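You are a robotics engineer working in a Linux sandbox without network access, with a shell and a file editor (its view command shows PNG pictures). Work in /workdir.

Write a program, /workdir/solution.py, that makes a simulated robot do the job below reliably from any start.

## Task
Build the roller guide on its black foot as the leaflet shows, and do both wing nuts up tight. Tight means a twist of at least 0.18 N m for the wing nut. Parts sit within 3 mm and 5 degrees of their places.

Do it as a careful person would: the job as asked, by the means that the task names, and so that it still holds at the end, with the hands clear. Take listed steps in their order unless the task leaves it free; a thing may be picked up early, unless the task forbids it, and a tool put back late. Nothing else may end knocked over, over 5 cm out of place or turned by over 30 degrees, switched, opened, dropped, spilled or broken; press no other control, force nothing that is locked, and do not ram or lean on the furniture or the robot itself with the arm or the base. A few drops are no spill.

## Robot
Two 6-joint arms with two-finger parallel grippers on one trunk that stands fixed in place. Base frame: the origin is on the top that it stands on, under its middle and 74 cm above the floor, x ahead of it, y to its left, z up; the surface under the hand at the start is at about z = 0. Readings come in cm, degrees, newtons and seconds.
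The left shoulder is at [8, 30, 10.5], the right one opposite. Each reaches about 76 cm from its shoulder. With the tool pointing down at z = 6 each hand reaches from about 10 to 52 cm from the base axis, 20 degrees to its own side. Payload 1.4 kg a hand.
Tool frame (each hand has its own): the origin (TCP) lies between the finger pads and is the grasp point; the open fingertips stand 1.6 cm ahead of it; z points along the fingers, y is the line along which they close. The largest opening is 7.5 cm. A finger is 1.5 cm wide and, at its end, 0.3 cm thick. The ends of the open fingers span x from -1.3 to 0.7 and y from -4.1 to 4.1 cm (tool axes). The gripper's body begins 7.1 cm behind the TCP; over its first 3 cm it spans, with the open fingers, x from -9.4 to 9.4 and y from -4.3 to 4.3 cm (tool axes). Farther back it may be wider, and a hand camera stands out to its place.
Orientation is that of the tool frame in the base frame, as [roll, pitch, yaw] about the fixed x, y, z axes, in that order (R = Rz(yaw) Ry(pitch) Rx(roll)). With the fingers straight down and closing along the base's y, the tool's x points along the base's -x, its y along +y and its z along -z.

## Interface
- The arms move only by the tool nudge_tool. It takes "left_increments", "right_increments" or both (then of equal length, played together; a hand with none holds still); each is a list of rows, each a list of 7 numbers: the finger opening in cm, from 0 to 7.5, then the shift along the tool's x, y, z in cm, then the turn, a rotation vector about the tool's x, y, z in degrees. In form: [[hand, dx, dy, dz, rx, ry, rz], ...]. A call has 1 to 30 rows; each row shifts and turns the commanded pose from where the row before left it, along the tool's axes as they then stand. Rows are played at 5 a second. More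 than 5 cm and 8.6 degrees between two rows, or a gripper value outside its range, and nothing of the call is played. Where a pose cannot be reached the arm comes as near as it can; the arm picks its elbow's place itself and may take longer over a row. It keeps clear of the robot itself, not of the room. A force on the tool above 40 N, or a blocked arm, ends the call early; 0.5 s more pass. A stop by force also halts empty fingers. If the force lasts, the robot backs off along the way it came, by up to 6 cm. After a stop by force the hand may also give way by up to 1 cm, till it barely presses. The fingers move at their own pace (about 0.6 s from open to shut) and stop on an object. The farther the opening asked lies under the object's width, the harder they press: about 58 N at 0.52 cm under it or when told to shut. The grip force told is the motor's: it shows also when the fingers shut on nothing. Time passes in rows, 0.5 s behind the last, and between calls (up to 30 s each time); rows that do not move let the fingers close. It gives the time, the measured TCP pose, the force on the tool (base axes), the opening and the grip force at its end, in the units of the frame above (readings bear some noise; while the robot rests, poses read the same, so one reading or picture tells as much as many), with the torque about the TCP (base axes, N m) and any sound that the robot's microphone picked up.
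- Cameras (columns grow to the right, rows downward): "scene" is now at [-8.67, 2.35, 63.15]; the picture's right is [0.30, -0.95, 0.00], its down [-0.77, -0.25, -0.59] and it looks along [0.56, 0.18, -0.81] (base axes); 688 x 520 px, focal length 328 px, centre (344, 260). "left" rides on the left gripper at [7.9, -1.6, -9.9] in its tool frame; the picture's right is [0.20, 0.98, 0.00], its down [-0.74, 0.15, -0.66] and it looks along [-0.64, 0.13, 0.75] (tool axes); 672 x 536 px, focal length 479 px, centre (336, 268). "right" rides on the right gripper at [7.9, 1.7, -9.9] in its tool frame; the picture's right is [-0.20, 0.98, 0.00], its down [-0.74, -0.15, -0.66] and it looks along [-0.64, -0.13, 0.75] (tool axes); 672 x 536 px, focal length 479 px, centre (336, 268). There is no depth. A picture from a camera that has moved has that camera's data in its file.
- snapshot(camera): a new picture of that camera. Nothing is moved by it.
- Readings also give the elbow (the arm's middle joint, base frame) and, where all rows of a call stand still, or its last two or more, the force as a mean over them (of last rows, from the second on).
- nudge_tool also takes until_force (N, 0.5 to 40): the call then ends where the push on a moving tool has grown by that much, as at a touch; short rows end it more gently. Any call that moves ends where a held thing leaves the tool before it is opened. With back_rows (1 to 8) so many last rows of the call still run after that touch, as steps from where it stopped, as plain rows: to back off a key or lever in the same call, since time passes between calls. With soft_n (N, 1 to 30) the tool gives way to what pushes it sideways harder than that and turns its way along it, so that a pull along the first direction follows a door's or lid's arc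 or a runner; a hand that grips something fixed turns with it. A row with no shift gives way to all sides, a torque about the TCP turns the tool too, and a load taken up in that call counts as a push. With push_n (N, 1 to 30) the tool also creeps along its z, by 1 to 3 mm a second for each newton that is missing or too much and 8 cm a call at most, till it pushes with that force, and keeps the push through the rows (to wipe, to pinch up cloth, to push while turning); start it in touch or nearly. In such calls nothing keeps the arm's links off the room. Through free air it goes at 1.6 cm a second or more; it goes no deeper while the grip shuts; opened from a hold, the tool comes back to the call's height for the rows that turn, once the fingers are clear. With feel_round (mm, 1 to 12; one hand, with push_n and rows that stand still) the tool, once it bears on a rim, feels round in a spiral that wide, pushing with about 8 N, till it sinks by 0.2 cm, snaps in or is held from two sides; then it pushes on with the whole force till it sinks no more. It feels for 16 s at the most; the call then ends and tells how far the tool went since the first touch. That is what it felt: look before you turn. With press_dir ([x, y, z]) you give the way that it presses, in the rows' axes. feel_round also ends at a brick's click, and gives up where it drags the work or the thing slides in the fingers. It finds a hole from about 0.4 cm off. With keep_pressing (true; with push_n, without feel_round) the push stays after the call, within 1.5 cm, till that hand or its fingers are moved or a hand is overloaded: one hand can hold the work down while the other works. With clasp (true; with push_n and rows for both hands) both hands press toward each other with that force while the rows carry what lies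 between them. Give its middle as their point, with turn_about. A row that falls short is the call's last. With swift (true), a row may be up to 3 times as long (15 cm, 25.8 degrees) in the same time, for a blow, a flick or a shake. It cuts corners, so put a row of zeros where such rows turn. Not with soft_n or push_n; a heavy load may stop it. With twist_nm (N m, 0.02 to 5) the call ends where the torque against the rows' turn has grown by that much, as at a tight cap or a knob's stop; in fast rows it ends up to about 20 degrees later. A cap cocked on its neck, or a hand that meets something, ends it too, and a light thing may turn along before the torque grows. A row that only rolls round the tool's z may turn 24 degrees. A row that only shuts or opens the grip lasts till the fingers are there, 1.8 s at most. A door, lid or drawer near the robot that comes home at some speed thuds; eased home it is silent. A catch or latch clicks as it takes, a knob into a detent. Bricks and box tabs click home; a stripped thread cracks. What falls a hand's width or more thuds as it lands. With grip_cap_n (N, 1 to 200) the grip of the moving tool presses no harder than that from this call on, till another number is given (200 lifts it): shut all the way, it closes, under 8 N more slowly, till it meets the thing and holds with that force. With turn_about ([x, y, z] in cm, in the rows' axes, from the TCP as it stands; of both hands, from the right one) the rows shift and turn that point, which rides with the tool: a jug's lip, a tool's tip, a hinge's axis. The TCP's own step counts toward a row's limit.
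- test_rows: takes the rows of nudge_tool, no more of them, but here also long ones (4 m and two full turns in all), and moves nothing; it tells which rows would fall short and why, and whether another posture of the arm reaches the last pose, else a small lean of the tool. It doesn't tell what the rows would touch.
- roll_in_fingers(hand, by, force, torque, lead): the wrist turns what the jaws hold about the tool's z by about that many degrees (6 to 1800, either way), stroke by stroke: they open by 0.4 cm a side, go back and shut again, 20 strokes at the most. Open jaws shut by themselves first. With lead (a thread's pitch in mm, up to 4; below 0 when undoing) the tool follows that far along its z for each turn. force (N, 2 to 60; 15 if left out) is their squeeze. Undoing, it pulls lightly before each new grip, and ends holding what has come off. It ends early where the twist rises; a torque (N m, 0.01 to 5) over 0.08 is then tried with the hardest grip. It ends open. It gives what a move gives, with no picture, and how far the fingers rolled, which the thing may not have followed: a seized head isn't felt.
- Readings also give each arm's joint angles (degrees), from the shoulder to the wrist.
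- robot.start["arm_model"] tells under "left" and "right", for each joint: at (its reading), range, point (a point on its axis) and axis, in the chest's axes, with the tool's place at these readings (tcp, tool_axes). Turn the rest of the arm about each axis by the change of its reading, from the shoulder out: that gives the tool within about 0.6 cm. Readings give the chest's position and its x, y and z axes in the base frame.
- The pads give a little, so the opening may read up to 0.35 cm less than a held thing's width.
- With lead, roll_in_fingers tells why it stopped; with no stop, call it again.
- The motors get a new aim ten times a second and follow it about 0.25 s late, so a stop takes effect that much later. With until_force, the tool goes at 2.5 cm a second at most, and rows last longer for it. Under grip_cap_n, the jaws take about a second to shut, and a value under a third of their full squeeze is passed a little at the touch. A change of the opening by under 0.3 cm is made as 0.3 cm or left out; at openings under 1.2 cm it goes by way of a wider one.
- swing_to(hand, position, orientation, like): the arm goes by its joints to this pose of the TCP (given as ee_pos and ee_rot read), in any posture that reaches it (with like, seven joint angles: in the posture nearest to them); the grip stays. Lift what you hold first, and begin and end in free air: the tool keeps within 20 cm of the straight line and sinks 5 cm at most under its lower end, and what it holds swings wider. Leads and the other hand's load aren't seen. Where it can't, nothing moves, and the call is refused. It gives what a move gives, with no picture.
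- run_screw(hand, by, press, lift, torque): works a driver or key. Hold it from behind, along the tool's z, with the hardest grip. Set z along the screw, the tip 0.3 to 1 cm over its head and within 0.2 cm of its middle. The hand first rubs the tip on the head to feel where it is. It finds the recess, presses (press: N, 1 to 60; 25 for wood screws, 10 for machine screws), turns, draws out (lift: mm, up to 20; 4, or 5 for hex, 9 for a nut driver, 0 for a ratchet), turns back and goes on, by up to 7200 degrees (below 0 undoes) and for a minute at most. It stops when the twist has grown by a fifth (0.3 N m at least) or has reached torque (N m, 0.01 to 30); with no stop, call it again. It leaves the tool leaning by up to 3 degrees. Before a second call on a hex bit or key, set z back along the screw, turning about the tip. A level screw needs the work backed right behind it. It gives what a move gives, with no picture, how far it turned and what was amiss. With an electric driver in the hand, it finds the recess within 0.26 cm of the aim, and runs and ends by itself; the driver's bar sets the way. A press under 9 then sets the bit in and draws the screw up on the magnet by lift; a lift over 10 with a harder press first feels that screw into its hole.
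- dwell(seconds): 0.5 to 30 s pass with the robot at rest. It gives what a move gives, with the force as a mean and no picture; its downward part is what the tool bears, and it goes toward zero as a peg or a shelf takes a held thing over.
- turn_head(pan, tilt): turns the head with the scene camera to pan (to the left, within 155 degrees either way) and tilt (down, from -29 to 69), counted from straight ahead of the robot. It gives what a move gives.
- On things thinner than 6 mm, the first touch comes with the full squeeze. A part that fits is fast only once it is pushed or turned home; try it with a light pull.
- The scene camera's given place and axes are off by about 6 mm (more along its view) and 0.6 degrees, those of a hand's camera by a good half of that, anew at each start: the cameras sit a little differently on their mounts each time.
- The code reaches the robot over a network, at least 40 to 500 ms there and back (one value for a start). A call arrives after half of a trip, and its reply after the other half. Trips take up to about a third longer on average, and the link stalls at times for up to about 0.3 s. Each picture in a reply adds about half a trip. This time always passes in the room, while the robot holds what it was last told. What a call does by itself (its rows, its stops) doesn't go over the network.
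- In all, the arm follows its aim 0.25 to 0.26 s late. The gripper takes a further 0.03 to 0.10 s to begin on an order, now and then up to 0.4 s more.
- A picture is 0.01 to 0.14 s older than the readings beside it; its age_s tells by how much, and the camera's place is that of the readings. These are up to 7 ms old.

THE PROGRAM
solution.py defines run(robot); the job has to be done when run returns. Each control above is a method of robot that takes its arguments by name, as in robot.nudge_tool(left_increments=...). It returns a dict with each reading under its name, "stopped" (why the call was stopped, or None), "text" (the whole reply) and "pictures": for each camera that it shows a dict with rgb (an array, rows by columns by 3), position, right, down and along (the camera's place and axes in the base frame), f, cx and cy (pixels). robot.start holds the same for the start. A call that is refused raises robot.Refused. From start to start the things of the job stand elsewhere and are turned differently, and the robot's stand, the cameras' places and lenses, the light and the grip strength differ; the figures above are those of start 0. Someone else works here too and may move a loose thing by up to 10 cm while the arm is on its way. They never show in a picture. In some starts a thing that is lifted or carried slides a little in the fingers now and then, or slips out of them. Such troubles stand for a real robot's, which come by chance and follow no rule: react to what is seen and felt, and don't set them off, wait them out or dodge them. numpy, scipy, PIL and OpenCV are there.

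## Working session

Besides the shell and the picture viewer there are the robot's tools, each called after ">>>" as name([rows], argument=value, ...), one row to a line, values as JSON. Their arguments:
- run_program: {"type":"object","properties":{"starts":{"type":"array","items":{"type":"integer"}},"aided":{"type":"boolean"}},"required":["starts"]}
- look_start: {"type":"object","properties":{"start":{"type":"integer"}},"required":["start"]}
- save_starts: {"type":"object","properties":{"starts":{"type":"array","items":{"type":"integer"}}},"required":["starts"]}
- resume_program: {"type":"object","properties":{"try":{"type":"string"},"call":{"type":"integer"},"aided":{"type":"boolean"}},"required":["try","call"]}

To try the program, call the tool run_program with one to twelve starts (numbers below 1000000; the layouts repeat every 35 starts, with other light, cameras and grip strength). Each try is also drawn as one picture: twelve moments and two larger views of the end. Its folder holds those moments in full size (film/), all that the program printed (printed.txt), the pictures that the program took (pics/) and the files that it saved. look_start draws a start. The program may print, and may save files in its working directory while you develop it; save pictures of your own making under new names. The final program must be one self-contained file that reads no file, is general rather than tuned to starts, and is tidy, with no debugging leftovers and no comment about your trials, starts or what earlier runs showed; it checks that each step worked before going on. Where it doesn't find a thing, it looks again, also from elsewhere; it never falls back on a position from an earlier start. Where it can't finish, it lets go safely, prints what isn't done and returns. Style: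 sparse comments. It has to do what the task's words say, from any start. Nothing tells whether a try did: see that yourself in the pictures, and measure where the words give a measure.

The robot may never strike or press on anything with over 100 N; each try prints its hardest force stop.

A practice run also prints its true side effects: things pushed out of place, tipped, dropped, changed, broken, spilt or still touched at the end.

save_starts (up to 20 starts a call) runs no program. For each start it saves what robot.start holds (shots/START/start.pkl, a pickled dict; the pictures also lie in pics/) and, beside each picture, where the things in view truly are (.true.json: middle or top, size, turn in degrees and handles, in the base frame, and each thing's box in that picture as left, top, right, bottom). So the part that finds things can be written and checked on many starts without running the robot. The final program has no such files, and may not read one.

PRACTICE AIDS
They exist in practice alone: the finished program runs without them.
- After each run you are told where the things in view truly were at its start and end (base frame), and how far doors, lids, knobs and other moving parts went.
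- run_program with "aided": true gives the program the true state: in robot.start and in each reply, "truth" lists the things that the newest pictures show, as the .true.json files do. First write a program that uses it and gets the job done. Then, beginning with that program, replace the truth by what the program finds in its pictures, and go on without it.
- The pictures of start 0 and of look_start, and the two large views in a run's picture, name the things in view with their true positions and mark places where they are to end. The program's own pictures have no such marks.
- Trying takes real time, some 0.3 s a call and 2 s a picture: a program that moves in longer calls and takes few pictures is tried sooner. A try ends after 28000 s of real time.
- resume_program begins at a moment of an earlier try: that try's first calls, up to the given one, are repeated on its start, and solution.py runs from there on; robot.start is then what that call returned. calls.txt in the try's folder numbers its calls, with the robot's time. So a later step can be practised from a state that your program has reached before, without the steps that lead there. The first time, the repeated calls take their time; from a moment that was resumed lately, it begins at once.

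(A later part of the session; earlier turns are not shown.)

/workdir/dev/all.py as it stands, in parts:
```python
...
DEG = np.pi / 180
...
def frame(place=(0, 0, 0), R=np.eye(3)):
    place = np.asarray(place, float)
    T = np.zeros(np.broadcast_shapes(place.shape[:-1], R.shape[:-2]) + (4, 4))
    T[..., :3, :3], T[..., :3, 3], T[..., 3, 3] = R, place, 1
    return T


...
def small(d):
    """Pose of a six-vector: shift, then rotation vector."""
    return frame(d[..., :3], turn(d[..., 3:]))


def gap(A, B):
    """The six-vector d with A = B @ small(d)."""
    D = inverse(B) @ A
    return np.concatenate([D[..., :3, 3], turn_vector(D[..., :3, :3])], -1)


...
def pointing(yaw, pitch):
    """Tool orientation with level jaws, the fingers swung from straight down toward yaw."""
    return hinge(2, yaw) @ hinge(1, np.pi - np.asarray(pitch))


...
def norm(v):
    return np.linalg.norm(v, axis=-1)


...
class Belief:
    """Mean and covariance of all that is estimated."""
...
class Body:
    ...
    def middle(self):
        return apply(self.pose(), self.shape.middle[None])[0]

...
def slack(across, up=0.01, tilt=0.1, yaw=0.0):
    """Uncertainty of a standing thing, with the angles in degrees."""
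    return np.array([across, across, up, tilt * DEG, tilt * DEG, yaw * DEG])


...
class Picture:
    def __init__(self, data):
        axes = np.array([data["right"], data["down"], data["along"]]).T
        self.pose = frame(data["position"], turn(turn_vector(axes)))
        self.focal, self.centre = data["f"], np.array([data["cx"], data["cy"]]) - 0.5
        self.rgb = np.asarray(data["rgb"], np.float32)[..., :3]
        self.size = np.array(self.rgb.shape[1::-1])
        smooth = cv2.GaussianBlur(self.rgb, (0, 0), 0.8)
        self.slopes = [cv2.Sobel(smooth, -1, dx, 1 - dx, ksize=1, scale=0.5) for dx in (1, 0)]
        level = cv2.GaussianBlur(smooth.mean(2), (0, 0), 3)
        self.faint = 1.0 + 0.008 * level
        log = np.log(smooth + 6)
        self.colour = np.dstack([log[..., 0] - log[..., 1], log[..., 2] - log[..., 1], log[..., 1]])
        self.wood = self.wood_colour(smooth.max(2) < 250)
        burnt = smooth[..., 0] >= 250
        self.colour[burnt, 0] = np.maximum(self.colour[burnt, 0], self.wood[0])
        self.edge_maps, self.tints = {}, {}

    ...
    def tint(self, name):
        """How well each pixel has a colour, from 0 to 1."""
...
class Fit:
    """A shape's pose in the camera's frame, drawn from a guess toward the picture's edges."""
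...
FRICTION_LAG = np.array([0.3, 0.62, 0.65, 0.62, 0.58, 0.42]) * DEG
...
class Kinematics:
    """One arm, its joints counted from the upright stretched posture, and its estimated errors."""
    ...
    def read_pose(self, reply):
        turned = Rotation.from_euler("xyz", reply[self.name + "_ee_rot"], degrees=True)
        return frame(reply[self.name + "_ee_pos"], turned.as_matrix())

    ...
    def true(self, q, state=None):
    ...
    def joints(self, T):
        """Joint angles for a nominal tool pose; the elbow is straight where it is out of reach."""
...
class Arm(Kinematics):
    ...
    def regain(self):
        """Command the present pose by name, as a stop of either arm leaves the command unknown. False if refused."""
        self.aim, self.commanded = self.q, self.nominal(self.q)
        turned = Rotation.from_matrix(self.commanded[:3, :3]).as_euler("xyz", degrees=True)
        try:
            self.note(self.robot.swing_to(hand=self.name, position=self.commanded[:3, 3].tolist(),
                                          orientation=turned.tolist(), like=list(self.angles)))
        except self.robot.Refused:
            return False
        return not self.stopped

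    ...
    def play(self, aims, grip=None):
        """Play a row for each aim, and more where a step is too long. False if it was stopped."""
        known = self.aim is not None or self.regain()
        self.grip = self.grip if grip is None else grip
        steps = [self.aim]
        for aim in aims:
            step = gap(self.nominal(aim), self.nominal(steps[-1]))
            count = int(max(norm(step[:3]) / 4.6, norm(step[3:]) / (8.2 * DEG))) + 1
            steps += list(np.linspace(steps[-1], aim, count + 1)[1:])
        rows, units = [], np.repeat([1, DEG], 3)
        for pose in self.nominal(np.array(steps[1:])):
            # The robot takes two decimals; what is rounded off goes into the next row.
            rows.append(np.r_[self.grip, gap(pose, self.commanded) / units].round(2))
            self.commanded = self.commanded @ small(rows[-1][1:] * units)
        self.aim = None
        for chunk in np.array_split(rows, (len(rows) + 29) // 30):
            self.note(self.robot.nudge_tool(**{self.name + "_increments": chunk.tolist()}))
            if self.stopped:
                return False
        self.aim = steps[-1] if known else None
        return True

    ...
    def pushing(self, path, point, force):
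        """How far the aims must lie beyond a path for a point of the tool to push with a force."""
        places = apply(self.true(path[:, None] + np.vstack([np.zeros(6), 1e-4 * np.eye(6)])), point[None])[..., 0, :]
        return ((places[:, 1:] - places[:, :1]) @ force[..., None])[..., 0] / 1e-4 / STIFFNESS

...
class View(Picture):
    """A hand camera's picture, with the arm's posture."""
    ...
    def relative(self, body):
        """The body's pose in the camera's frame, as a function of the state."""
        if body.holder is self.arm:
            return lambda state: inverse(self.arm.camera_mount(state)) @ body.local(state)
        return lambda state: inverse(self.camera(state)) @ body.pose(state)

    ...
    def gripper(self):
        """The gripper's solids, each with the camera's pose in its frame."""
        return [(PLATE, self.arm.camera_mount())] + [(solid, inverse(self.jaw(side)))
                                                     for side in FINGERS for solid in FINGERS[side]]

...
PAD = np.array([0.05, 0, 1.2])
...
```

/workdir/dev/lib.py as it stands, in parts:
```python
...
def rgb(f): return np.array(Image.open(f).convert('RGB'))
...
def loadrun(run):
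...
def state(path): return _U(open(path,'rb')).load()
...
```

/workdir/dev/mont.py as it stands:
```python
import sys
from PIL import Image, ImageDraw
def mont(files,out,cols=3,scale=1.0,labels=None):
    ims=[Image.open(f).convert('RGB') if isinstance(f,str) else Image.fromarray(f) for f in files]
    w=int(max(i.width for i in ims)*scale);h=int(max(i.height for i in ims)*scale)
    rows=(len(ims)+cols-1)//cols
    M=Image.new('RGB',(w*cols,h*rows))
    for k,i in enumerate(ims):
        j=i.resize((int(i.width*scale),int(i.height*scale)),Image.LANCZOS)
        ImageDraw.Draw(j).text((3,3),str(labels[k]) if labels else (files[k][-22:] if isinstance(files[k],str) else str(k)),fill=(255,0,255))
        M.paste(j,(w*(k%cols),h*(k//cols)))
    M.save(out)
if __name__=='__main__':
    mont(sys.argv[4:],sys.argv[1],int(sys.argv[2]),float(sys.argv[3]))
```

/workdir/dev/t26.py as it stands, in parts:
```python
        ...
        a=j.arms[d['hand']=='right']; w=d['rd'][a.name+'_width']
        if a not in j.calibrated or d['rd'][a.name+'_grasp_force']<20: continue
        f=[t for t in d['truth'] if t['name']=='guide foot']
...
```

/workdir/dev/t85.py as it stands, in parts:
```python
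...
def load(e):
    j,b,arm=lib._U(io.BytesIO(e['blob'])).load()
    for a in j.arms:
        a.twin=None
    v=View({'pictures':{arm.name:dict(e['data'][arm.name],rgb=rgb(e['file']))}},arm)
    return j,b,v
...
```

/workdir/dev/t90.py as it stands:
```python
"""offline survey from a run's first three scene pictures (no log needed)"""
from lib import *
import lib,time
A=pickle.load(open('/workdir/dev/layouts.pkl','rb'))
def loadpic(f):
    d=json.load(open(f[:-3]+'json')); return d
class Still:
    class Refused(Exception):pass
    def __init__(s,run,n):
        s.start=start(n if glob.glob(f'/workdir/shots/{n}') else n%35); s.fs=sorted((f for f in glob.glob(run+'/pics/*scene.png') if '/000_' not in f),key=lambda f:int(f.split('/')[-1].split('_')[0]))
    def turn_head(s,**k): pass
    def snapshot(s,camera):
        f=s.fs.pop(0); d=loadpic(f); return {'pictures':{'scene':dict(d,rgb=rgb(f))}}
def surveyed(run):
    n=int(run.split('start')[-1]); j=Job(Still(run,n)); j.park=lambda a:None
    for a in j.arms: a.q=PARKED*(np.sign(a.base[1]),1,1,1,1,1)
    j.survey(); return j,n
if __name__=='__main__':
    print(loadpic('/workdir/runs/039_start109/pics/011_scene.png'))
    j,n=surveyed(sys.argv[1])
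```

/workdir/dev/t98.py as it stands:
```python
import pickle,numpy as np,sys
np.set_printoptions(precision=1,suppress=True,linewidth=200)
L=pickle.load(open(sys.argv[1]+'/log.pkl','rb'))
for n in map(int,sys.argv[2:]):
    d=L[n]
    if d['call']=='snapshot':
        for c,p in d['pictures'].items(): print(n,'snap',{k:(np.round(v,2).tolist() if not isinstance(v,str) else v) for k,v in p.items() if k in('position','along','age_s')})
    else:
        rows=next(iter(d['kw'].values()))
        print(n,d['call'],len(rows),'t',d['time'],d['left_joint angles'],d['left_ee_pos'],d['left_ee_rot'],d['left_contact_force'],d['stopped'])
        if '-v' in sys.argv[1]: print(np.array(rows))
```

View /tmp/m.png

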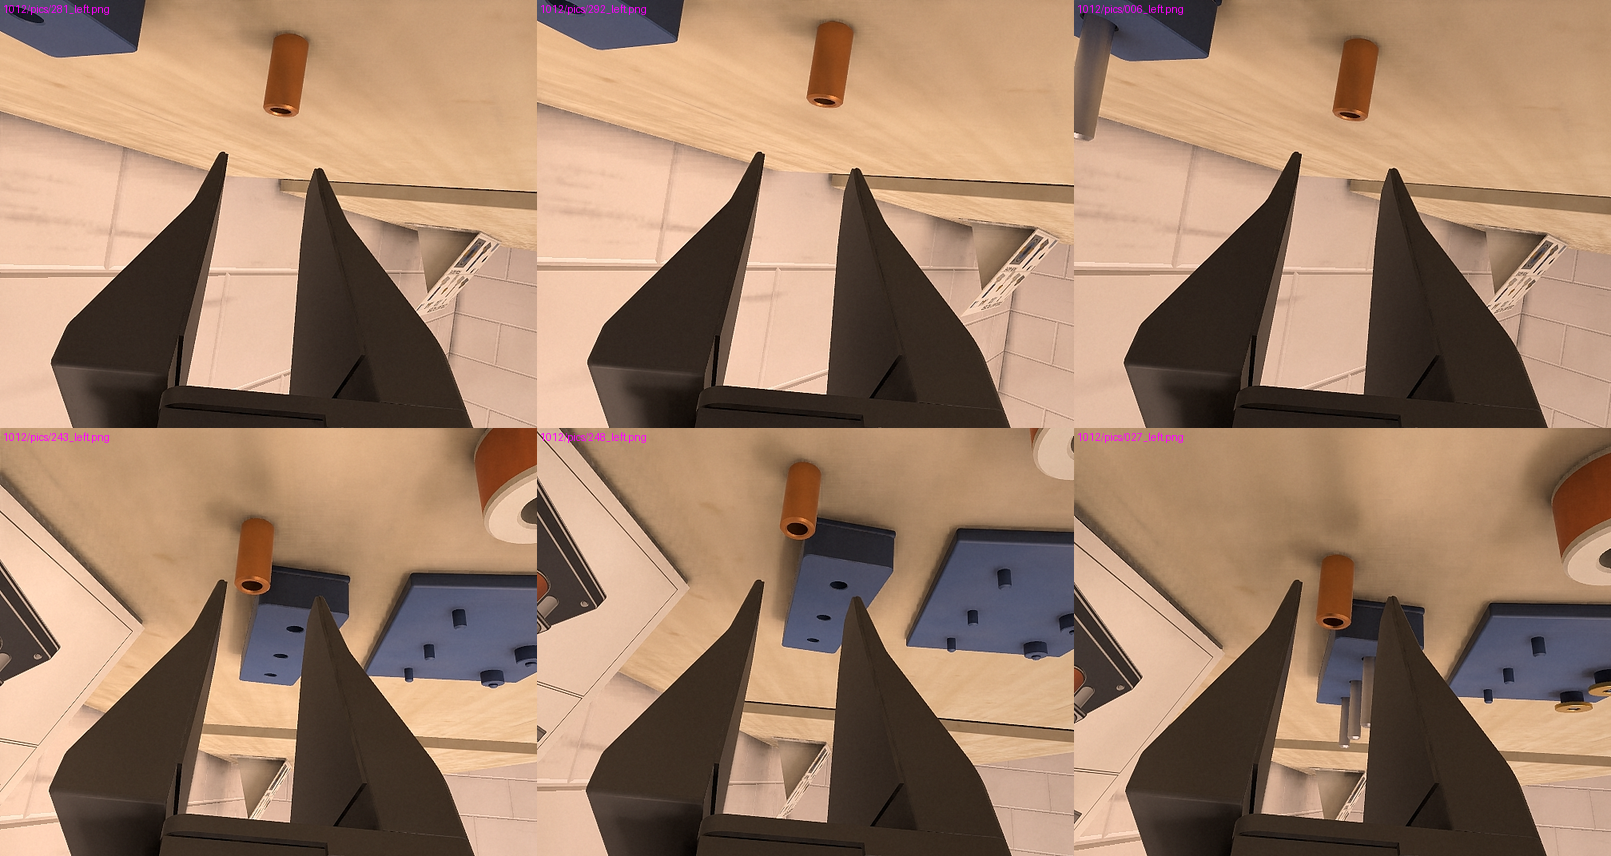

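```bash
cd /workdir/dev && cat > t99.py <<'E'
import pickle,numpy as np,sys
from scipy.optimize import least_squares
from scipy.spatial.transform import Rotation as Ro
np.set_printoptions(precision=1,suppress=True,linewidth=200)
for run in sys.argv[1:]:
    L=pickle.load(open(run+'/log.pkl','rb')); out=[]; last=L[0]; prev=last
    for d in L:
        if 'left_joint angles' in d: prev,last=last,d
        p=d['pictures'].get('left')
        if d['call']=='snapshot' and p and d.get('truth'):
            if not out and '-' : pass
            T=d['truth']
            if isinstance(T,dict): T=T.get('left',T)
            if d['n']==243: print(T[:2] if isinstance(T,list) else T)
E
python t99.py ../runs/047_start1012 | cut -c1-900; grep -n -i -E "spacer|SETBACK" ../runs/047_start1061/say.txt | grep -v "audit\|survey" | cut -c1-150 | head -70
```

```text
[{'name': 'guide foot', 'centre': [36.9, 30.7, 3.4], 'size': [18.0, 8.0, 6.7], 'yaw': -33.0, 'tilt': 0, 'foot_top_z': [0.0, 6.7]}, {'name': 'steel axle', 'centre': [33.9, 32.6, 3.1], 'size': [0.8, 0.8, 5.4], 'yaw': -93.0, 'tilt': 0, 'foot_top_z': [0.4, 5.8]}]
414:304  568 plan spacer [29.084 -8.688  2.4  ] right cost 0.6 tilt 5 goal [23.2    6.793  4.98 ]
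417:306  573    see spacer 0.18/207/1.6 [0. 0. 0. 0. 0. 0.] 
418:306  573    see spacer 0.25/199/2.8 [0. 0. 0. 0. 0. 0.] 
423:306  573 SETBACK no spacer where one was expected
442:316  593 plan spacer [ 29.21  -13.793   2.406] right cost 0.6 tilt 5 goal [23.157  6.833  4.977]
444:318  599    see spacer 0.19/202/0.3 [0. 0. 0. 0. 0. 0.] 
445:318  599 SETBACK no spacer where one was expected
473:336  641 spotted spacer [17.595 41.263  0.65 ] 0.65 0.04/216/0.0
489:352  689 spotted spacer [ 7.893 10.943  0.65 ] 0.60 0.05/201/0.4
510:360  720 spotted spacer [ 43.006 -20.656   1.6  ] 0.71 0.91/161/0.2
511:360  720    see spacer 0.91/161/0.2 [ 1.3  0.   0.  -0.   0.   0. ] 
514:362  725    see spacer 0.90/202/0.4 [ 0.9 -2.7  0.  -0.   0.   1. ] DRIFT 1.20
516:364  729    see spacer 0.86/273/4.8 [ 0.2  0.8 -0.   0.1 -0.  -0.7] 
519:367  732    see spacer 0.97/129/0.5 [ 0.  -0.1  0.   0.1 -0.2 -0. ] 
521:369  737    see spacer 0.98/129/0.5 [-0.1  0.   0.   0.1  0.1  0. ] 
524:371  740    see spacer 0.97/129/0.1 [ 0. -0. -0. -0.  0. -0.] 
531:376  750    see spacer 0.96/129/0.3 [-0.  -0.   0.  -0.  -0.1  0. ] 
535:379  754    see spacer 0.97/160/0.9 [ 0.5  0.1  0.1  0.1 -0.1  0. ] 
536:379  754 TRUE spacer [-6.28  0.08  3.2 ] tilt 0 yaw -54.0 foot [20.4, 12.2] 128.00
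537:379  754 SETBACK no spacer was seen
551:395  798 plan spacer [29.385 -8.647  2.4  ] left cost 1.2 tilt 15 goal [15.424 16.754  5.031]
554:397  803    see spacer 0.19/192/2.0 [0. 0. 0. 0. 0. 0.] 
555:397  803    see spacer 0.14/232/0.8 [0. 0. 0. 0. 0. 0.] 
556:397  803 SETBACK no spacer where one was expected
569:403  814 plan spacer [ 29.262 -13.975   2.398] left cost 1.5 tilt 20 goal [15.431 16.774  5.033]
571:405  820    see spacer 0.13/243/1.0 [0. 0. 0. 0. 0. 0.] 
574:405  820 spotted spacer [ 30.678 -22.317   1.6  ] 0.79 0.09/87/2.2
575:405  820 SETBACK no spacer where one was expected
634:459  989 spotted spacer [-2.931 16.687  0.65 ] 0.65 0.00/159/0.0
640:464 1014 spotted spacer [37.589 -4.675  0.65 ] 0.65 0.88/101/0.2
643:464 1014 spotted spacer [38.314 -7.429  0.65 ] 0.64 0.00/0/0.0
663:500 1131 spotted spacer [60.159 36.008  1.6  ] 0.71 0.30/179/2.7
667:500 1131 spotted spacer [57.038 36.636  0.65 ] 0.68 0.34/175/3.9
678:504 1141 spotted spacer [-10.837  77.859   0.65 ] 0.67 0.42/130/1.4
681:504 1141 spotted spacer [-11.271  74.675   0.65 ] 0.71 0.37/123/4.1
704:551 1301 spotted spacer [ -9.414 -58.727   0.65 ] 0.72 0.44/163/1.5
710:558 1327    see spacer 0.70/130/0.4 [ 0.   0.4 -2.2 -1.4  0.   0. ] 
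711:558 1327    see spacer 0.41/105/4.2 [0. 0. 0. 0. 0. 0.] 
718:558 1327 SETBACK no spacer where one was expected
742:581 1374 spotted spacer [ 6.05 42.18  0.65] 0.67 0.16/225/1.4
751:585 1381 spotted spacer [17.737 41.263  0.65 ] 0.65 0.04/194/0.1
773:601 1429 spotted spacer [ 7.75  10.434  0.65 ] 0.59 0.06/192/0.1
803:613 1461 spotted spacer [ 6.883 -7.674  0.65 ] 0.57 0.01/168/0.1
810:613 1461 spotted spacer [ 8.041 -2.609  0.65 ] 0.57 0.43/193/5.5
837:642 1561 spotted spacer [ 50.607 -11.953   1.6  ] 0.72 0.02/112/0.4
858:652 1588 spotted spacer [60.419 36.031  1.6  ] 0.70 0.27/182/2.3
904:708 1777 SETBACK no spacer where one was expected
967:772 1955 spotted spacer [ 6.345 42.407  0.65 ] 0.72 0.06/215/0.1
976:782 1979 spotted spacer [-8.951 37.156  0.65 ] 0.68 0.34/252/4.0
981:782 1979 spotted spacer [-6.918 41.078  0.65 ] 0.54 0.08/234/0.1
987:782 1979 spotted spacer [-5.611 42.24   0.65 ] 0.63 0.01/216/0.2
997:788 1996 spotted spacer [60.32  36.024  1.6  ] 0.71 0.29/190/1.8
1002:788 1996 spotted spacer [57.193 36.932  0.65 ] 0.69 0.24/161/2.1
1039:843 2183 SETBACK no spacer where one was expected
1058:854 2205 spotted spacer [11.977 37.57   0.65 ] 0.58 0.47/203/3.7
1063:854 2205 spotted spacer [ 9.798 42.509  0.65 ] 0.60 0.20/192/3.4
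1065:854 2205 spotted spacer [11.992 40.465  1.6  ] 0.71 0.05/161/1.5
1071:854 2205 spotted spacer [ 6.456 42.509  0.65 ] 0.69 0.21/135/1.5
1101:884 2286 spotted spacer [ 7.918 -4.116  1.6  ] 0.61 0.37/168/4.8
1126:907 2370 spotted spacer [ 6.347 42.255  0.65 ] 0.67 0.04/211/0.1
1149:927 2416 spotted spacer [-5.179 58.167  0.65 ] 0.59 0.02/70/0.1
1153:927 2416 spotted spacer [-10.243  59.179   0.65 ] 0.68 0.36/223/2.5
1183:978 2591 SETBACK no spacer where one was expected
1229:1015 2682 spotted spacer [11.848 13.38   0.65 ] 0.64 0.41/176/0.8
1263:1042 2773 spotted spacer [ 6.345 42.113  0.65 ] 0.58 0.06/196/0.2
1270:1048 2787 spotted spacer [ 53.523 -14.321   0.65 ] 0.67 0.54/41/2.3
1294:1062 2820 spotted spacer [ 0.163 62.229  0.65 ] 0.64 0.05/160/0.2
1298:1062 2820 spotted spacer [-5.915 58.032  0.65 ] 0.62 0.01/164/0.0
1342:1109 2983 SETBACK no spacer was seen
1364:1137 3043 plan spacer [43.517  2.174  1.6  ] left cost 1.9 tilt 25 goal [15.598 16.841  5.03 ]
```

```bash
cd /workdir/dev && export OMP_NUM_THREADS=1; grep survey ../runs/047_start1061/say.txt | cut -c1-600 | sed 's/axl([-0-9,]*)3.0 //g; s/was([-0-9,]*)3.0 //g; s/bus([-0-9,]*)3.0 //g; s/rol([-0-9,]*)3.0 //g' ; cat t91.py | head -30; sed -n 1342,1364p ../runs/047_start1061/say.txt | grep -v audit | cut -c1-200; python t91.py ../runs/047_start1061 2>&1 | tail -5
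```

```text
 12   27 survey lea(54,12)1.0 sta(39,36)0.8 foo(19,12)0.5 tra(29,-11)0.9 spa(29,-14)0.0 spa(29,-9)0.0 boa(26,38)0.9 rai(38,-11)0.9 rol(53,-14)0.9 rol(39,10)0.9 rol(13,-17)0.9 bus(15,33)0.9 bus(37,24)0.8 bus(36,17)0.8 nut(37,4)0.8 nut(27,-30)0.7 nut(43,-20)0.5 was(21,34)0.5 was(23,39)0.5 axl(40,31)0.4 axl(39,36)0.3 was(25,44)0.3 axl(38,40)0.2
389  775 survey lea(55,13)3.0 foo(19,12)3.0 spa(23,7)3.0 sta(39,35)0.6 boa(26,37)0.7 tra(29,-11)0.9 spa(29,-14)0.0 spa(29,-9)0.0 nut(37,4)0.8 rai(38,-12)0.7 nut(27,-29)0.6 nut(44,1)0.3 axl(38,40)0.0 axl(39,35)0.0 axl(40,31)0.0
1117 2999 survey lea(55,13)3.0 foo(19,12)3.0 spa(23,7)3.0 sta(39,35)0.9 tra(29,-11)0.9 spa(29,-14)0.0 spa(29,-9)0.0 boa(26,38)0.9 rai(38,-11)0.9 nut(37,4)0.8 nut(27,-30)0.8 spa(44,2)0.4 axl(39,35)0.1 axl(40,31)0.1 axl(38,40)0.1
from t90 import *
ims=[]
for run in sys.argv[1:]:
    n=int(run.split('start')[-1]); R=Still(run,n); j=Job(R)
    for a in j.arms: a.q=PARKED*(np.sign(a.base[1]),1,1,1,1,1)
    pics=[Picture(R.snapshot('scene')['pictures']['scene']) for _ in range(3)]
    j.leaflet=j.add("leaflet", locate_leaflet(pics), slack(1.2, 0.05, 0.5, 2), trust=1)
    p=pics[1]; top=j.table_in(p); print(p.wood)
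    im=np.zeros(top.shown.shape+(3,),np.uint8); im[:]=(120,100,60)
    for m,c in((top.odd,(90,90,90)),(top.grey,(160,160,160)),(top.white,(255,255,255)),(top.black,(0,0,0)),(top.blue,(0,0,255)),(top.orange,(255,90,0)),(top.gold,(255,220,0)),(~top.shown,(0,60,0))): im[m]=c
    cells=np.dstack(np.meshgrid(np.arange(-25,88,.15),np.arange(-70,85,.15),[0.0])); raw=sample(p.rgb,p.project(apply(inverse(p.pose),cells))).astype(np.uint8)
    ims+=[x[250:850,180:560][::-1,::-1].transpose(1,0,2).copy() for x in(raw,im)]
mont(ims,'/tmp/m.png',2,1.4)
1109 2983 SETBACK no spacer was seen
1117 2999 survey lea(55,13)3.0 foo(19,12)3.0 rol(17,15)3.0 rol(22,9)3.0 rol(19,12)3.0 bus(22,9)3.0 bus(19,12)3.0 bus(17,15)3.0 was(22,9)3.0 was(19,12)3.0 axl(17,15)3.0 axl(22,9)3.0 was(17,15)3.0 axl(1
1131 3032    see foot 0.97/946/0.2 [ 0.  0. -0. -0. -0. -0.] 
1131 3032    see foot 0.90/1105/0.9 [ 0. -0. -0. -0. -0. -0.] 
1131 3032    see foot 0.93/1199/2.2 [-0.  0. -0. -0. -0. -0.] 
1131 3032    see foot 0.92/1212/1.0 [-0.  0. -0.  0. -0.  0.] 
1131 3032    see foot 0.87/1491/2.3 [ 0. -0.  0. -0.  0. -0.] 
1131 3032    see foot 0.85/1334/3.2 [-0.  0. -0.  0. -0.  0.] 
1131 3032    see foot 0.85/1240/1.5 [ 0.  0.  0. -0.  0.  0.] 
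1131 3032 calibrated 0 0.90
1133 3036    see foot 0.97/829/0.8 [-0. -0. -0.  0. -0.  0.] 
1135 3040    see foot 0.91/1013/1.9 [ 0.1  0.1 -0.  -0.  -0.  -0.1] 
1137 3043    see foot 0.91/1177/1.9 [-0.1 -0.1  0.   0.   0.   0.1] 
1137 3043 plan spacer [43.517  2.174  1.6  ] left cost 1.9 tilt 25 goal [15.598 16.841  5.03 ]
[ 0.133 -0.226  5.384]
```

```bash
cd /workdir/dev && grep -n -i -E "SETBACK|rail" ../runs/047_start1055/say.txt | grep -v "audit" | cut -c1-170 | head -40; echo; grep -n -E "rail|SETBACK|sunk|stirred" ../runs/047_start1063/say.txt | tail -n +2 | grep -v "audit\|survey" | awk '$1+0>430' | cut -c1-150 | head -50
```

```text
260:196  413 SETBACK no bush was seen
448:326  706    see rail 0.90/894/1.8 [ 5.3  3.6 -0.   0.1 -0.  -1.4] 
486:347  745 plan rail [ 51.822 -22.325   0.598] right cost 2.8 tilt 20 goal [27.231 16.72   4.822]
497:366  795    see rail 0.79/1069/1.9 [-0.4  0.3  0.  -0.   0.   0. ] 
499:370  803    see rail 0.11/1626/0.2 [0. 0. 0. 0. 0. 0.] 
500:370  803 SETBACK the rail is not between the fingers
524:381  828 plan rail [ 51.572 -22.359   0.599] right cost 1.5 tilt 20 goal [27.192 16.731  4.821]
526:383  833    see rail 0.08/1088/0.3 [0. 0. 0. 0. 0. 0.] 
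527:383  833 SETBACK no rail where one was expected
572:424  950 SETBACK no rail was seen
589:440  998 plan rail [ 49.677 -13.371   0.6  ] right cost 3.7 tilt 20 goal [27.245 16.693  4.821]
593:445 1019    see rail 0.80/1192/1.3 [ 1.4  6.   0.  -0.   0.1 -0.3] 
595:449 1027    see rail 0.85/1574/1.6 [-0.  -0.1 -0.  -0.  -0.  -0.1] 
597:453 1035    see rail 0.84/1695/1.1 [ 0. -0. -0. -0. -0. -0.] 
599:457 1043    see rail 0.84/1524/1.7 [ 0.  -0.2 -0.   0.  -0.  -0. ] 
602:460 1048    see rail 0.84/1335/1.2 [-0.1  0.2 -0.1  0.7  0.1  0.1] 
604:462 1053    see rail 0.82/1345/1.1 [-0.  -0.   0.   0.1  0.  -0. ] 
607:464 1056    see rail 0.77/1340/1.3 [-0.  0.  0.  0. -0.  0.] 
610:465 1056    see rail 0.78/1340/1.0 [-0.  0.  0.  0. -0.  0.] 
613:467 1060    see rail 0.82/1341/0.9 [-0.  0.  0.  0. -0. -0.] 
621:473 1073    see rail 0.82/1294/0.7 [ 0. -0. -0.  0.  0. -0.] 
624:475 1076    see rail 0.78/1340/0.9 [-0. -0.  0. -0.  0. -0.] 
627:477 1079    see rail 0.79/1340/1.0 [-0. -0.  0. -0.  0. -0.] 
636:484 1094    see rail 0.82/1278/0.5 [ 0. -0. -0.  0.  0. -0.] 
640:487 1098    see rail 0.78/1327/2.7 [-0.6 -0.3  0.5 -0.5  0.2 -0.1] 
641:487 1098 TRUE rail [-0.   0.   5.4] tilt 0 yaw -106.0 foot [26.7, 16.8] 74.00

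449:299  510 sunk [0. 0.] [ 0.1  0.1 59.  -0.9  0.4] [-3.26  0.79 -0.69]
457:306  520    see rail 0.00/0/0.0 [0. 0. 0. 0. 0. 0.] 
478:324  552 sunk [0. 0.] [ 0.6  0.4 57.6 -1.8  0.5] [-1.08  0.54 -0.18]
510:339  576 plan rail [ 27.688 -18.571   0.6  ] left cost 1.9 tilt 25 goal [37.479 23.147  4.816]
516:341  581    see rail 0.87/1142/0.9 [ 2.  -2.   0.  -0.   0.  -0.8] 
518:345  589    see rail 0.72/1691/2.5 [-1.9 -2.   0.1 -0.1 -0.2  0.5] DRIFT 0.25
521:348  592    see rail 0.76/1454/1.2 [-0.  -0.1 -0.4 -0.5 -0.4  0.3] 
523:350  598    see rail 0.79/1449/1.0 [ 0.   0.   0.  -0.2 -0.  -0. ] 
526:352  600    see rail 0.78/1447/0.3 [ 0.  0. -0. -0. -0. -0.] 
538:362  619    see rail 0.79/1447/0.3 [ 0.  0.  0. -0. -0. -0.] 
541:365  622    see rail 0.78/1447/0.1 [-0.  0. -0.  0.  0. -0.] 
553:375  641    see rail 0.79/1447/0.3 [ 0.  0.  0. -0. -0. -0.] 
556:378  644    see rail 0.78/1447/0.2 [ 0. -0. -0. -0. -0.  0.] 
568:388  662    see rail 0.79/1447/0.2 [ 0.  0. -0. -0. -0.  0.] 
571:391  665    see rail 0.79/1447/0.1 [ 0. -0.  0.  0. -0.  0.] 
583:401  684    see rail 0.79/1447/0.1 [ 0. -0. -0. -0. -0.  0.] 
586:404  687    see rail 0.79/1447/0.1 [ 0.  0.  0.  0. -0.  0.] 
598:414  705    see rail 0.80/1447/0.3 [ 0.  0.  0. -0. -0. -0.] 
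601:417  708    see rail 0.79/1447/0.2 [ 0. -0.  0. -0. -0.  0.] 
613:427  727    see rail 0.80/1447/0.1 [-0. -0. -0. -0. -0.  0.] 
616:430  730    see rail 0.79/1447/0.1 [ 0. -0.  0. -0. -0.  0.] 
628:440  748    see rail 0.79/1447/0.3 [ 0.  0.  0. -0. -0. -0.] 
631:443  752    see rail 0.78/1447/0.2 [ 0. -0.  0. -0. -0.  0.] 
643:452  770 SETBACK the rail did not go on
644:456  775    see rail 0.80/1447/0.3 [ 0. -0.  0. -0. -0. -0.] 
647:458  777    see rail 0.79/1447/0.2 [ 0. -0.  0. -0. -0.  0.] 
659:468  795    see rail 0.79/1447/0.3 [ 0.  0.  0. -0. -0. -0.] 
662:471  799    see rail 0.79/1447/0.2 [ 0. -0.  0. -0. -0.  0.] 
674:481  817    see rail 0.79/1447/0.2 [-0. -0. -0. -0. -0. -0.] 
677:484  820    see rail 0.79/1447/0.3 [ 0. -0. -0. -0. -0.  0.] 
689:494  839    see rail 0.78/1447/0.3 [ 0. -0. -0. -0. -0. -0.] 
692:497  842    see rail 0.79/1447/0.2 [ 0. -0. -0. -0. -0.  0.] 
704:507  860    see rail 0.78/1447/0.2 [-0. -0. -0. -0. -0.  0.] 
707:510  864    see rail 0.78/1447/0.2 [ 0. -0. -0. -0. -0.  0.] 
719:520  882    see rail 0.78/1447/0.3 [ 0. -0. -0. -0. -0. -0.] 
722:523  885    see rail 0.77/1447/0.2 [-0. -0. -0. -0. -0.  0.] 
734:533  904    see rail 0.77/1447/0.2 [-0. -0. -0. -0. -0. -0.] 
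737:536  907    see rail 0.78/1447/0.2 [-0. -0. -0. -0. -0.  0.] 
749:546  926    see rail 0.74/1446/0.3 [-0. -0. -0. -0. -0. -0.] 
752:549  929    see rail 0.75/1446/0.3 [-0. -0. -0. -0. -0.  0.] 
763:557  946 sunk [0. 0.] [ 2.   0.1 56.6 -1.   0.3] [-0.71  0.2  -0.1 ]
764:559  948    see rail 0.75/1374/0.3 [ 0.  0.  0. -0.  0. -0.] 
768:562  952    see rail 0.85/1135/3.3 [ 1.4 -0.4  0.3 -0.7 -0.  -0. ] 
769:562  952 TRUE rail [ 0.  -0.1  5.4] tilt 0 yaw 180.0 foot [37.0, 22.5] 180.00
788:576  980 sunk [0. 0.] [ 0.3  0.5 65.6  0.2 -0. ] [-2.38  0.1   2.64]
888:749 1340 sunk [0. 0.] [ 0.1 -0.6 65.7 -0.8  0.2] [-3.36 -0.09  3.48]
```

```bash
cd /workdir/dev && sed -n 523,556p ../runs/047_start1063/say.txt | cut -c1-150; sed -n 749,768p ../runs/047_start1063/say.txt | cut -c1-150; python t98.py ../runs/047_start1063 351 353 354 355 356 357 358 359 360 361; for r in ../runs/03[678]_* ../runs/047_*; do [ -f $r/say.txt ] && awk -v r=$r '/ aim /{n++; next} {if(n>=6) printf "%s:%d(%d) ", r, $1, n; n=0}' $r/say.txt; done | sed 's#../runs/##g'
```

```text
350  598    see rail 0.79/1449/1.0 [ 0.   0.   0.  -0.2 -0.  -0. ] 
350  598    see foot 1.00/247/1.4 [-0.1 -0.3  0.  -0.   0.   0. ] 
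350  598    miss [ 5.7 -1.1 79.2 -1.2  0.4]
352  600    see rail 0.78/1447/0.3 [ 0.  0. -0. -0. -0. -0.] 
352  600    see foot 0.99/251/1.1 [ 0.   0.1 -0.   0.  -0.   0. ] 
352  600    miss [ 3.8 -0.4 74.1  1.1 -0.5]
352  600    aim [ 4.379 -0.497  4.442 -0.777]
353  603    aim [ 3.622 -0.679  3.643 -0.981]
354  605    aim [ 3.087  0.184  3.08  -0.303]
355  607    aim [ 3.816 -1.351  3.839 -1.452]
356  609    aim [ 3.083 -1.28   3.069 -1.337]
357  611    aim [ 3.984  0.163  4.003 -0.326]
358  613    aim [ 2.998 -1.666  2.938 -1.67 ]
359  615    aim [ 2.695  0.152  2.628 -0.409]
360  617    aim [ 2.095 -1.015  1.953 -1.056]
362  619    see rail 0.79/1447/0.3 [ 0.  0.  0. -0. -0. -0.] 
362  619    see foot 0.99/269/1.8 [-0.   0.3 -0.  -0.   0.  -0.1] 
362  619    miss [ 3.  -0.7 70.6  1.  -0.3]
365  622    see rail 0.78/1447/0.1 [-0.  0. -0.  0.  0. -0.] 
365  622    see foot 0.98/259/3.1 [-0.1 -0.5  0.   0.   0.   0. ] 
365  622    miss [ 4.5 -0.1 73.7  1.1 -0.4]
365  622    aim [ 5.068  0.027  5.125 -0.51 ]
366  625    aim [ 4.193 -0.509  4.199 -0.971]
367  627    aim [ 2.297 -0.223  2.216 -0.64 ]
368  629    aim [ 3.113  0.16   3.058 -0.35 ]
369  631    aim [ 2.971 -0.976  2.895 -1.224]
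370  633    aim [ 2.265 -0.193  2.12  -0.52 ]
371  635    aim [ 3.757 -0.338  3.641 -0.781]
372  637    aim [ 2.263 -0.971  2.064 -0.902]
373  639    aim [ 3.303 -1.516  3.142 -1.574]
375  641    see rail 0.79/1447/0.3 [ 0.  0.  0. -0. -0. -0.] 
375  641    see foot 0.98/271/2.8 [ 0.1  0.5 -0.   0.  -0.  -0.1] 
375  641    miss [ 2.  -1.3 69.8  1.3  0.2]
378  644    see rail 0.78/1447/0.2 [ 0. -0. -0. -0. -0.  0.] 
546  926    see rail 0.74/1446/0.3 [-0. -0. -0. -0. -0. -0.] 
546  926    see foot 0.99/266/0.5 [-0.2  0.   0.  -0.  -0.  -0. ] 
546  926    miss [ 4.1 -0.2 69.5  1.2 -0.1]
549  929    see rail 0.75/1446/0.3 [-0. -0. -0. -0. -0.  0.] 
549  929    see foot 0.98/246/0.9 [ 0.1 -0.  -0.   0.  -0.   0. ] 
549  929    miss [ 3.4 -1.  74.1  1.2 -0.3]
549  929    aim [ 4.015 -1.145  4.066 -1.256]
550  932    aim [ 2.501 -0.593  2.455 -0.573]
551  934    aim [ 2.507 -0.286  2.468 -0.36 ]
552  936    aim [ 3.856  0.032  3.867 -0.264]
553  938    aim [ 3.831 -0.727  3.826 -0.739]
554  940    aim [ 2.772 -0.032  2.711 -0.228]
555  942    aim [ 2.726 -0.796  2.628 -0.707]
556  944    aim [ 1.331 -0.42   1.15  -0.193]
557  946 sunk [0. 0.] [ 2.   0.1 56.6 -1.   0.3] [-0.71  0.2  -0.1 ]
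559  948    see rail 0.75/1374/0.3 [ 0.  0.  0. -0.  0. -0.] 
559  948    see foot 0.94/665/1.4 [ 0.4 -0.  -0.   0.   0.  -0. ] 
559  948    miss [ 1.4 -0.5 48.7 -0.5  0.3]
562  952    see foot 0.95/519/1.3 [-0.1  0.2  0.  -0.   0.  -0.1] 
562  952    see rail 0.85/1135/3.3 [ 1.4 -0.4  0.3 -0.7 -0.  -0. ] 
351 nudge_tool 7 t 600.4 [15.1, -9.0, 0.0, 120.4, 39.1, 94.3, 12.3] [36.0, 22.24, 10.16] [-177.3, 29.6, 179.1] [-0.7, 0.3, -0.5] None
353 nudge_tool 7 t 602.8 [15.1, -8.9, 0.0, 120.4, 39.0, 94.5, 12.3] [36.07, 22.25, 10.17] [-177.5, 29.8, 179.0] [-0.8, 0.4, -1.0] None
354 nudge_tool 7 t 604.8 [15.2, -8.9, 0.0, 120.4, 38.7, 94.4, 12.3] [36.12, 22.18, 10.16] [-177.3, 29.9, 179.0] [-1.6, 0.6, -0.3] None
355 nudge_tool 7 t 606.8 [15.1, -8.8, 0.0, 120.5, 39.0, 94.7, 12.3] [36.05, 22.3, 10.07] [-177.7, 29.6, 179.0] [-1.7, 1.1, -2.3] None
356 nudge_tool 7 t 608.9 [15.0, -8.7, 0.0, 120.5, 38.7, 94.5, 12.3] [36.12, 22.3, 10.04] [-177.5, 29.7, 179.1] [2.1, -1.9, 0.8] None
357 nudge_tool 7 t 610.9 [15.2, -8.7, 0.0, 120.5, 38.9, 94.5, 12.3] [36.03, 22.17, 10.01] [-177.5, 29.5, 178.9] [-1.1, 1.0, -1.9] None
358 nudge_tool 7 t 612.9 [15.3, -8.7, 0.0, 120.5, 38.7, 95.0, 12.3] [36.12, 22.31, 10.0] [-178.0, 29.8, 178.9] [0.5, 0.2, -0.4] None
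359 nudge_tool 7 t 614.9 [15.3, -8.6, 0.0, 120.6, 38.5, 94.5, 12.3] [36.15, 22.18, 9.98] [-177.4, 29.8, 178.9] [0.6, 0.2, -0.5] None
360 nudge_tool 7 t 616.9 [15.2, -8.5, 0.0, 120.7, 38.2, 94.8, 12.3] [36.2, 22.26, 9.88] [-177.7, 29.9, 179.0] [1.2, 0.0, -0.9] None
361 nudge_tool 7 t 618.9 [15.2, -8.5, 0.0, 120.7, 38.4, 94.4, 12.3] [36.09, 22.19, 9.82] [-177.4, 29.5, 178.9] [-0.5, 0.4, -0.9] None
036_start12:57(8) 036_start12:130(6) 036_start16:523(6) 036_start18:405(9) 036_start18:414(6) 036_start19:282(7) 036_start19:350(7) 036_start19:382(9) 036_start19:401(8) 036_start19:426(6) 036_start29:258(7) 036_start29:284(6) 036_start29:350(6) 036_start29:366(9) 036_start7:45(7) 036_start7:430(8) 036_start7:605(6) 036_start8:186(6) 038_start101:89(6) 038_start101:365(7) 038_start102:63(6) 038_start102:296(6) 038_start102:373(6) 038_start104:113(6) 038_start104:232(6) 038_start104:321(7) 038_start71:331(6) 038_start71:367(9) 038_start71:380(9) 038_start71:393(9) 038_start71:404(8) 038_start75:338(7) 038_start75:383(9) 038_start82:74(8) 038_start82:145(6) 038_start82:370(6) 038_start88:337(6) 038_start91:311(6) 038_start91:354(8) 038_start91:380(7) 038_start93:367(9) 038_start93:377(7) 038_start95:137(6) 038_start95:237(6) 038_start95:346(9) 038_start95:359(9) 038_start95:372(9) 038_start95:385(9) 038_start95:398(9) 038_start95:411(9) 038_start95:424(9) 038_start95:436(9) 038_start95:452(9) 038_start95:463(8) 038_start95:485(6) 038_start96:385(6) 038_start99:253(6) 038_start99:295(6) 038_start99:360(6) 047_start1043:86(9) 047_start1043:96(7) 047_start1043:269(6) 047_start1043:314(6) 047_start1043:338(6) 047_start1046:188(6) 047_start1046:317(8) 047_start1046:395(6) 047_start1061:68(6) 047_start1061:290(6) 047_start1061:1184(8) 047_start1063:362(9) 047_start1063:375(9) 047_start1063:388(9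) 047_start1063:401(9) 047_start1063:414(9) 047_start1063:427(9) 047_start1063:440(9) 047_start1063:452(9) 047_start1063:468(9) 047_start1063:481(9) 047_start1063:494(9) 047_start1063:507(9) 047_start1063:520(9) 047_start1063:533(9) 047_start1063:546(9) 047_start1063:557(8) 047_start1081:158(6) 
```

View /tmp/m.png

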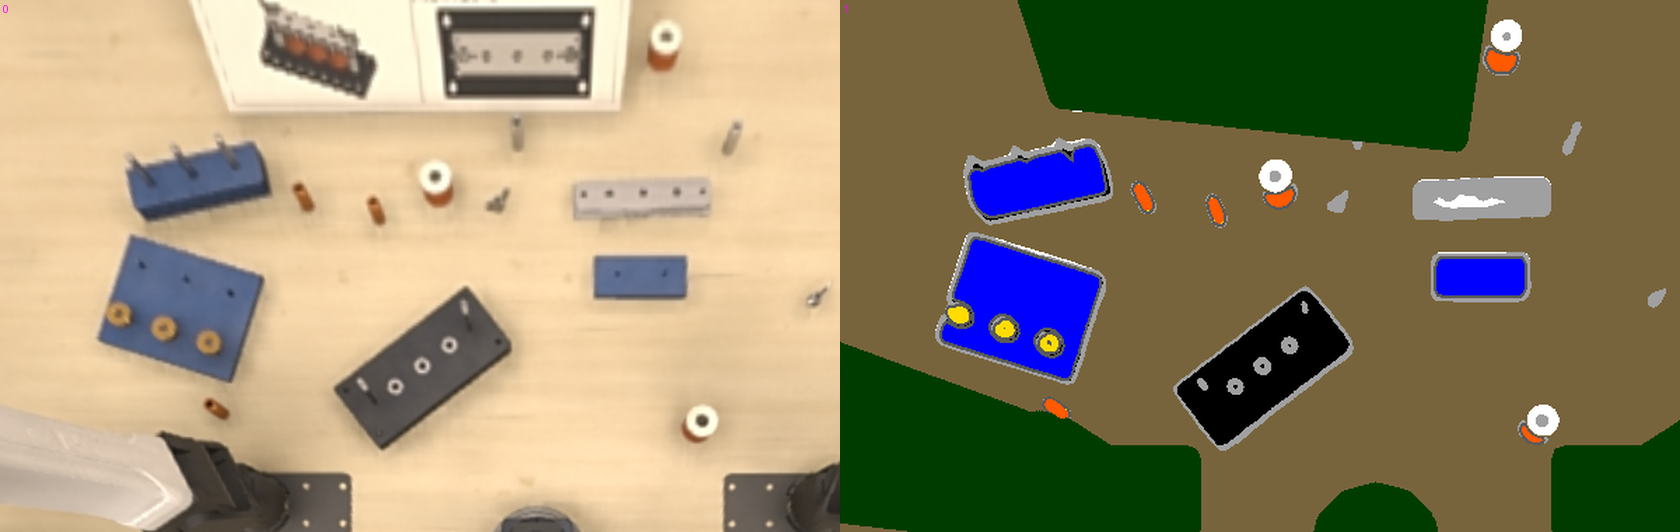

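```bash
cd /workdir/dev && export OMP_NUM_THREADS=1; cat > t100.py <<'E'
"""sag of the joints with a load: measured minus commanded, less the friction lag"""
from replay import *
import glob
rows={}
for run in sorted(glob.glob('../runs/047_*'))+sorted(glob.glob('../runs/038_*'))[:6]:
    L=pickle.load(open(run+'/log.pkl','rb')); st=dict(L[0]); st['pictures']={c:dict(p,rgb=np.full((40,40,3),128,np.uint8)) for c,p in st['pictures'].items()}
    for name in('left','right'):
        K=Kinematics(st,name,Belief()); C=None
        for d in L[1:]:
            if 'refused' in d: continue
            if d['call']=='swing_to' and d['kw']['hand']==name: C=frame(d['kw']['position'],Rotation.from_euler('xyz',d['kw']['orientation'],degrees=True).as_matrix())
            R=d['kw'].get(name+'_increments')
            if R is None or C is None: continue
            P=[C]
            for r in R: P.append(P[-1]@small(np.array(r[1:])*np.repeat([1,DEG],3)))
            C=P[-1]
            if d['stopped']: C=None; continue
            if len(R)!=7: continue
            qc=K.joints(np.array(P)); q=K.joints(K.read_pose(d)); w=d[name+'_width']
            if d[name+'_grasp_force']<20: continue
            kind='rail' if 2.7<w<2.96 else 'roller' if w>2.96 else 'light'
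            way=qc[-1]-qc[2]; lever=K.pushing(q[None],PAD,-1.0*Z)[0]
            for j in(1,2,3):
                if 1.5*DEG<abs(way[j])<3*DEG: rows.setdefault((kind,j),[]).append(((q[j]-qc[-1,j]+np.sign(way[j])*FRICTION_LAG[j])/DEG,lever[j]/DEG,np.sign(way[j])))
for k,v in sorted(rows.items()):
    v=np.array(v); A=v[:,1:]; c=np.linalg.lstsq(A,v[:,0],rcond=None)[0]
    print(k,len(v),'mean %.2f lever %.2f deg/N  -> weight %.2f N, extra lag %.2f, rms %.2f, up share %.2f'%(v[:,0].mean(),v[:,1].mean(),c[0],-c[1],np.std(v[:,0]-A@c),(v[:,2]>0).mean()))
E
python t100.py &
cat > t101.py <<'E'
from lib import *
import lib
j=state('../runs/047_start1012/state239.pkl'); arm=j.arms[0]
print([ (b.kind,b.middle().round(1)) for b in j.bodies if b.kind in('stand','board')])
for run,ns in(('../runs/047_start1012',(209,211,213,217,221,241,243,250,252)),('../runs/048_start1012',(4,11,18,22,25)),('../runs/049_start1012',(5,14,23))):
    L,P=loadrun(run); f={p['n']:p['file'] for p in P}
    for n in ns:
        if n not in f: print(n,'-',sorted(f)); continue
        d=next(x for x in L[n::-1] if 'left_ee_pos' in x); arm.q=arm.joints(arm.read_pose(d)); arm.opening=d['left_width']
        v=View({'pictures':{'left':dict(L[n]['pictures']['left'],rgb=rgb(f[n]))}},arm)
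        out=[]
        import copy
        for e in (0,2,4,6,8):
            v.q=arm.q+np.array([0,0,e,0,0,0])*DEG; s=[]
            for b in j.bodies:
                if b.kind in('stand','board'):
                    ex=v.relative(b)(j.belief.mean); ft=Fit(v,b.shape,ex,np.diag(slack(.35,.35,1,1)**2),v.gripper(),None,v.tint('blue'),(12,8,5,3,2)); s.append('%.2f/%.1f'%(ft.score,norm(gap(ft.pose,ex)[:3])))
            out.append(' '.join(s))
        print(run[8:11],n,(arm.q/DEG).round(),' | '.join(out))
E
python t101.py; wait; python - <<'E'
import json,glob
d=json.load(open('/workdir/shots/1061/pics/000_scene.true.json')) if glob.glob('/workdir/shots/1061/pics/000_scene.true.json') else None
print([t for t in (d if isinstance(d,list) else d.get('things',[])) if 'leaf' in t['name']])
E
```

```text
[('stand', array([68.4, 24.6,  1.1])), ('board', array([60.1, 34.1,  0.9]))]
047 209 [-18.  55.  22.  74. -19. -44.] 0.36/0.4 0.26/0.3 | 0.73/0.7 0.88/0.6 | 0.51/0.5 0.59/0.4 | 0.35/0.4 0.28/0.9 | 0.39/0.6 0.19/0.5
047 211 [-6. 47. 40. 53. 27. 32.] 0.99/0.6 0.00/0.0 | 0.23/0.4 0.00/0.0 | 0.18/0.3 0.00/0.0 | 0.51/0.5 0.09/0.0 | 0.23/0.2 0.12/0.1
047 213 [-18.  53.  24.  74. -19. -43.] 0.73/0.2 0.86/0.3 | 0.37/0.6 0.59/0.5 | 0.35/0.4 0.24/0.6 | 0.41/0.5 0.18/1.0 | 0.37/0.3 0.18/1.2
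047 217 [-17.  53.  35.  60. -18. -39.] 0.77/0.4 0.60/0.5 | 0.38/0.5 0.36/0.3 | 0.33/0.3 0.31/0.2 | 0.47/0.5 0.32/0.3 | 0.47/0.5 0.53/0.3
047 221 [-17.  52.  39.  61. -19. -42.] 0.62/0.2 0.63/0.4 | 0.50/0.4 0.41/0.3 | 0.47/0.5 0.28/0.1 | 0.40/0.4 0.31/0.3 | 0.49/0.6 0.32/0.7
047 241 [ 2. 16. 78. 38.  1. -2.] 0.96/0.5 0.85/0.9 | 0.44/0.9 0.19/0.5 | 0.45/0.6 0.14/0.6 | 0.40/0.2 0.15/0.4 | 0.29/0.2 0.17/0.2
047 243 [ 6. 58. 25. 41.  7.  4.] 0.25/0.3 0.00/0.0 | 0.39/0.4 0.00/0.0 | 0.46/0.7 0.12/0.2 | 0.32/0.5 0.24/0.2 | 0.38/0.4 0.26/0.2
047 250 [ 2. 22. 68. 42.  0. -2.] 0.97/0.5 0.92/0.9 | 0.44/1.0 0.12/0.5 | 0.20/0.2 0.12/0.3 | 0.32/0.5 0.12/0.1 | 0.33/0.7 0.16/0.6
047 252 [ 6. 59. 24. 40.  9.  6.] 0.43/0.5 0.00/0.0 | 0.39/0.3 0.00/0.0 | 0.53/0.8 0.11/0.2 | 0.37/0.4 0.17/0.1 | 0.32/0.5 0.22/0.3
048 4 [ 6. 52. 25. 41.  7.  4.] 0.00/0.0 0.00/0.0 | 0.00/0.0 0.00/0.0 | 0.00/0.0 0.00/0.0 | 0.00/0.0 0.00/0.0 | 0.42/0.3 0.00/0.0
048 11 [ 6. 52. 25. 41.  7.  4.] 0.00/0.0 0.00/0.0 | 0.00/0.0 0.00/0.0 | 0.00/0.0 0.00/0.0 | 0.00/0.0 0.00/0.0 | 0.49/0.4 0.00/0.0
048 18 [-18.  48.  24.  72. -19. -44.] 0.78/0.2 0.64/0.4 | 0.43/1.3 0.32/0.6 | 0.30/0.5 0.16/0.2 | 0.18/0.2 0.18/0.5 | 0.28/0.5 0.15/0.4
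048 22 [-18.  47.  24.  72. -19. -44.] 0.71/0.3 0.76/0.3 | 0.40/0.2 0.47/0.6 | 0.35/0.4 0.16/0.6 | 0.22/0.1 0.16/0.6 | 0.18/0.4 0.17/0.4
048 25 [-18.  47.  23.  72. -19. -44.] 0.70/0.3 0.73/0.3 | 0.42/0.2 0.47/0.6 | 0.36/0.6 0.23/0.6 | 0.16/0.3 0.16/0.3 | 0.21/0.5 0.15/0.5
049 5 [ 6. 57. 30. 38.  7.  3.] 0.85/0.3 0.00/0.0 | 0.34/0.1 0.13/0.2 | 0.39/0.8 0.22/0.2 | 0.33/0.5 0.25/0.2 | 0.32/0.4 0.33/0.1
049 14 [ 5. 57. 29. 39.  7.  3.] 0.85/0.4 0.00/0.0 | 0.32/1.1 0.13/0.2 | 0.43/0.4 0.17/0.5 | 0.19/0.4 0.18/0.1 | 0.35/1.0 0.30/0.5
049 23 [-19.  55.  28.  72. -18. -44.] 0.50/0.3 0.84/0.3 | 0.37/0.4 0.48/0.4 | 0.44/0.3 0.31/0.8 | 0.43/0.7 0.24/0.5 | 0.40/1.0 0.32/0.4
[]Traceback (most recent call last):
  File "/workdir/dev/t100.py", line 22, in <module>
    way=qc[-1]-qc[2]; lever=K.pushing(q[None],PAD,-1.0*Z)[0]
                            ^^^^^^^^^
AttributeError: 'Kinematics' object has no attribute 'pushing'
```

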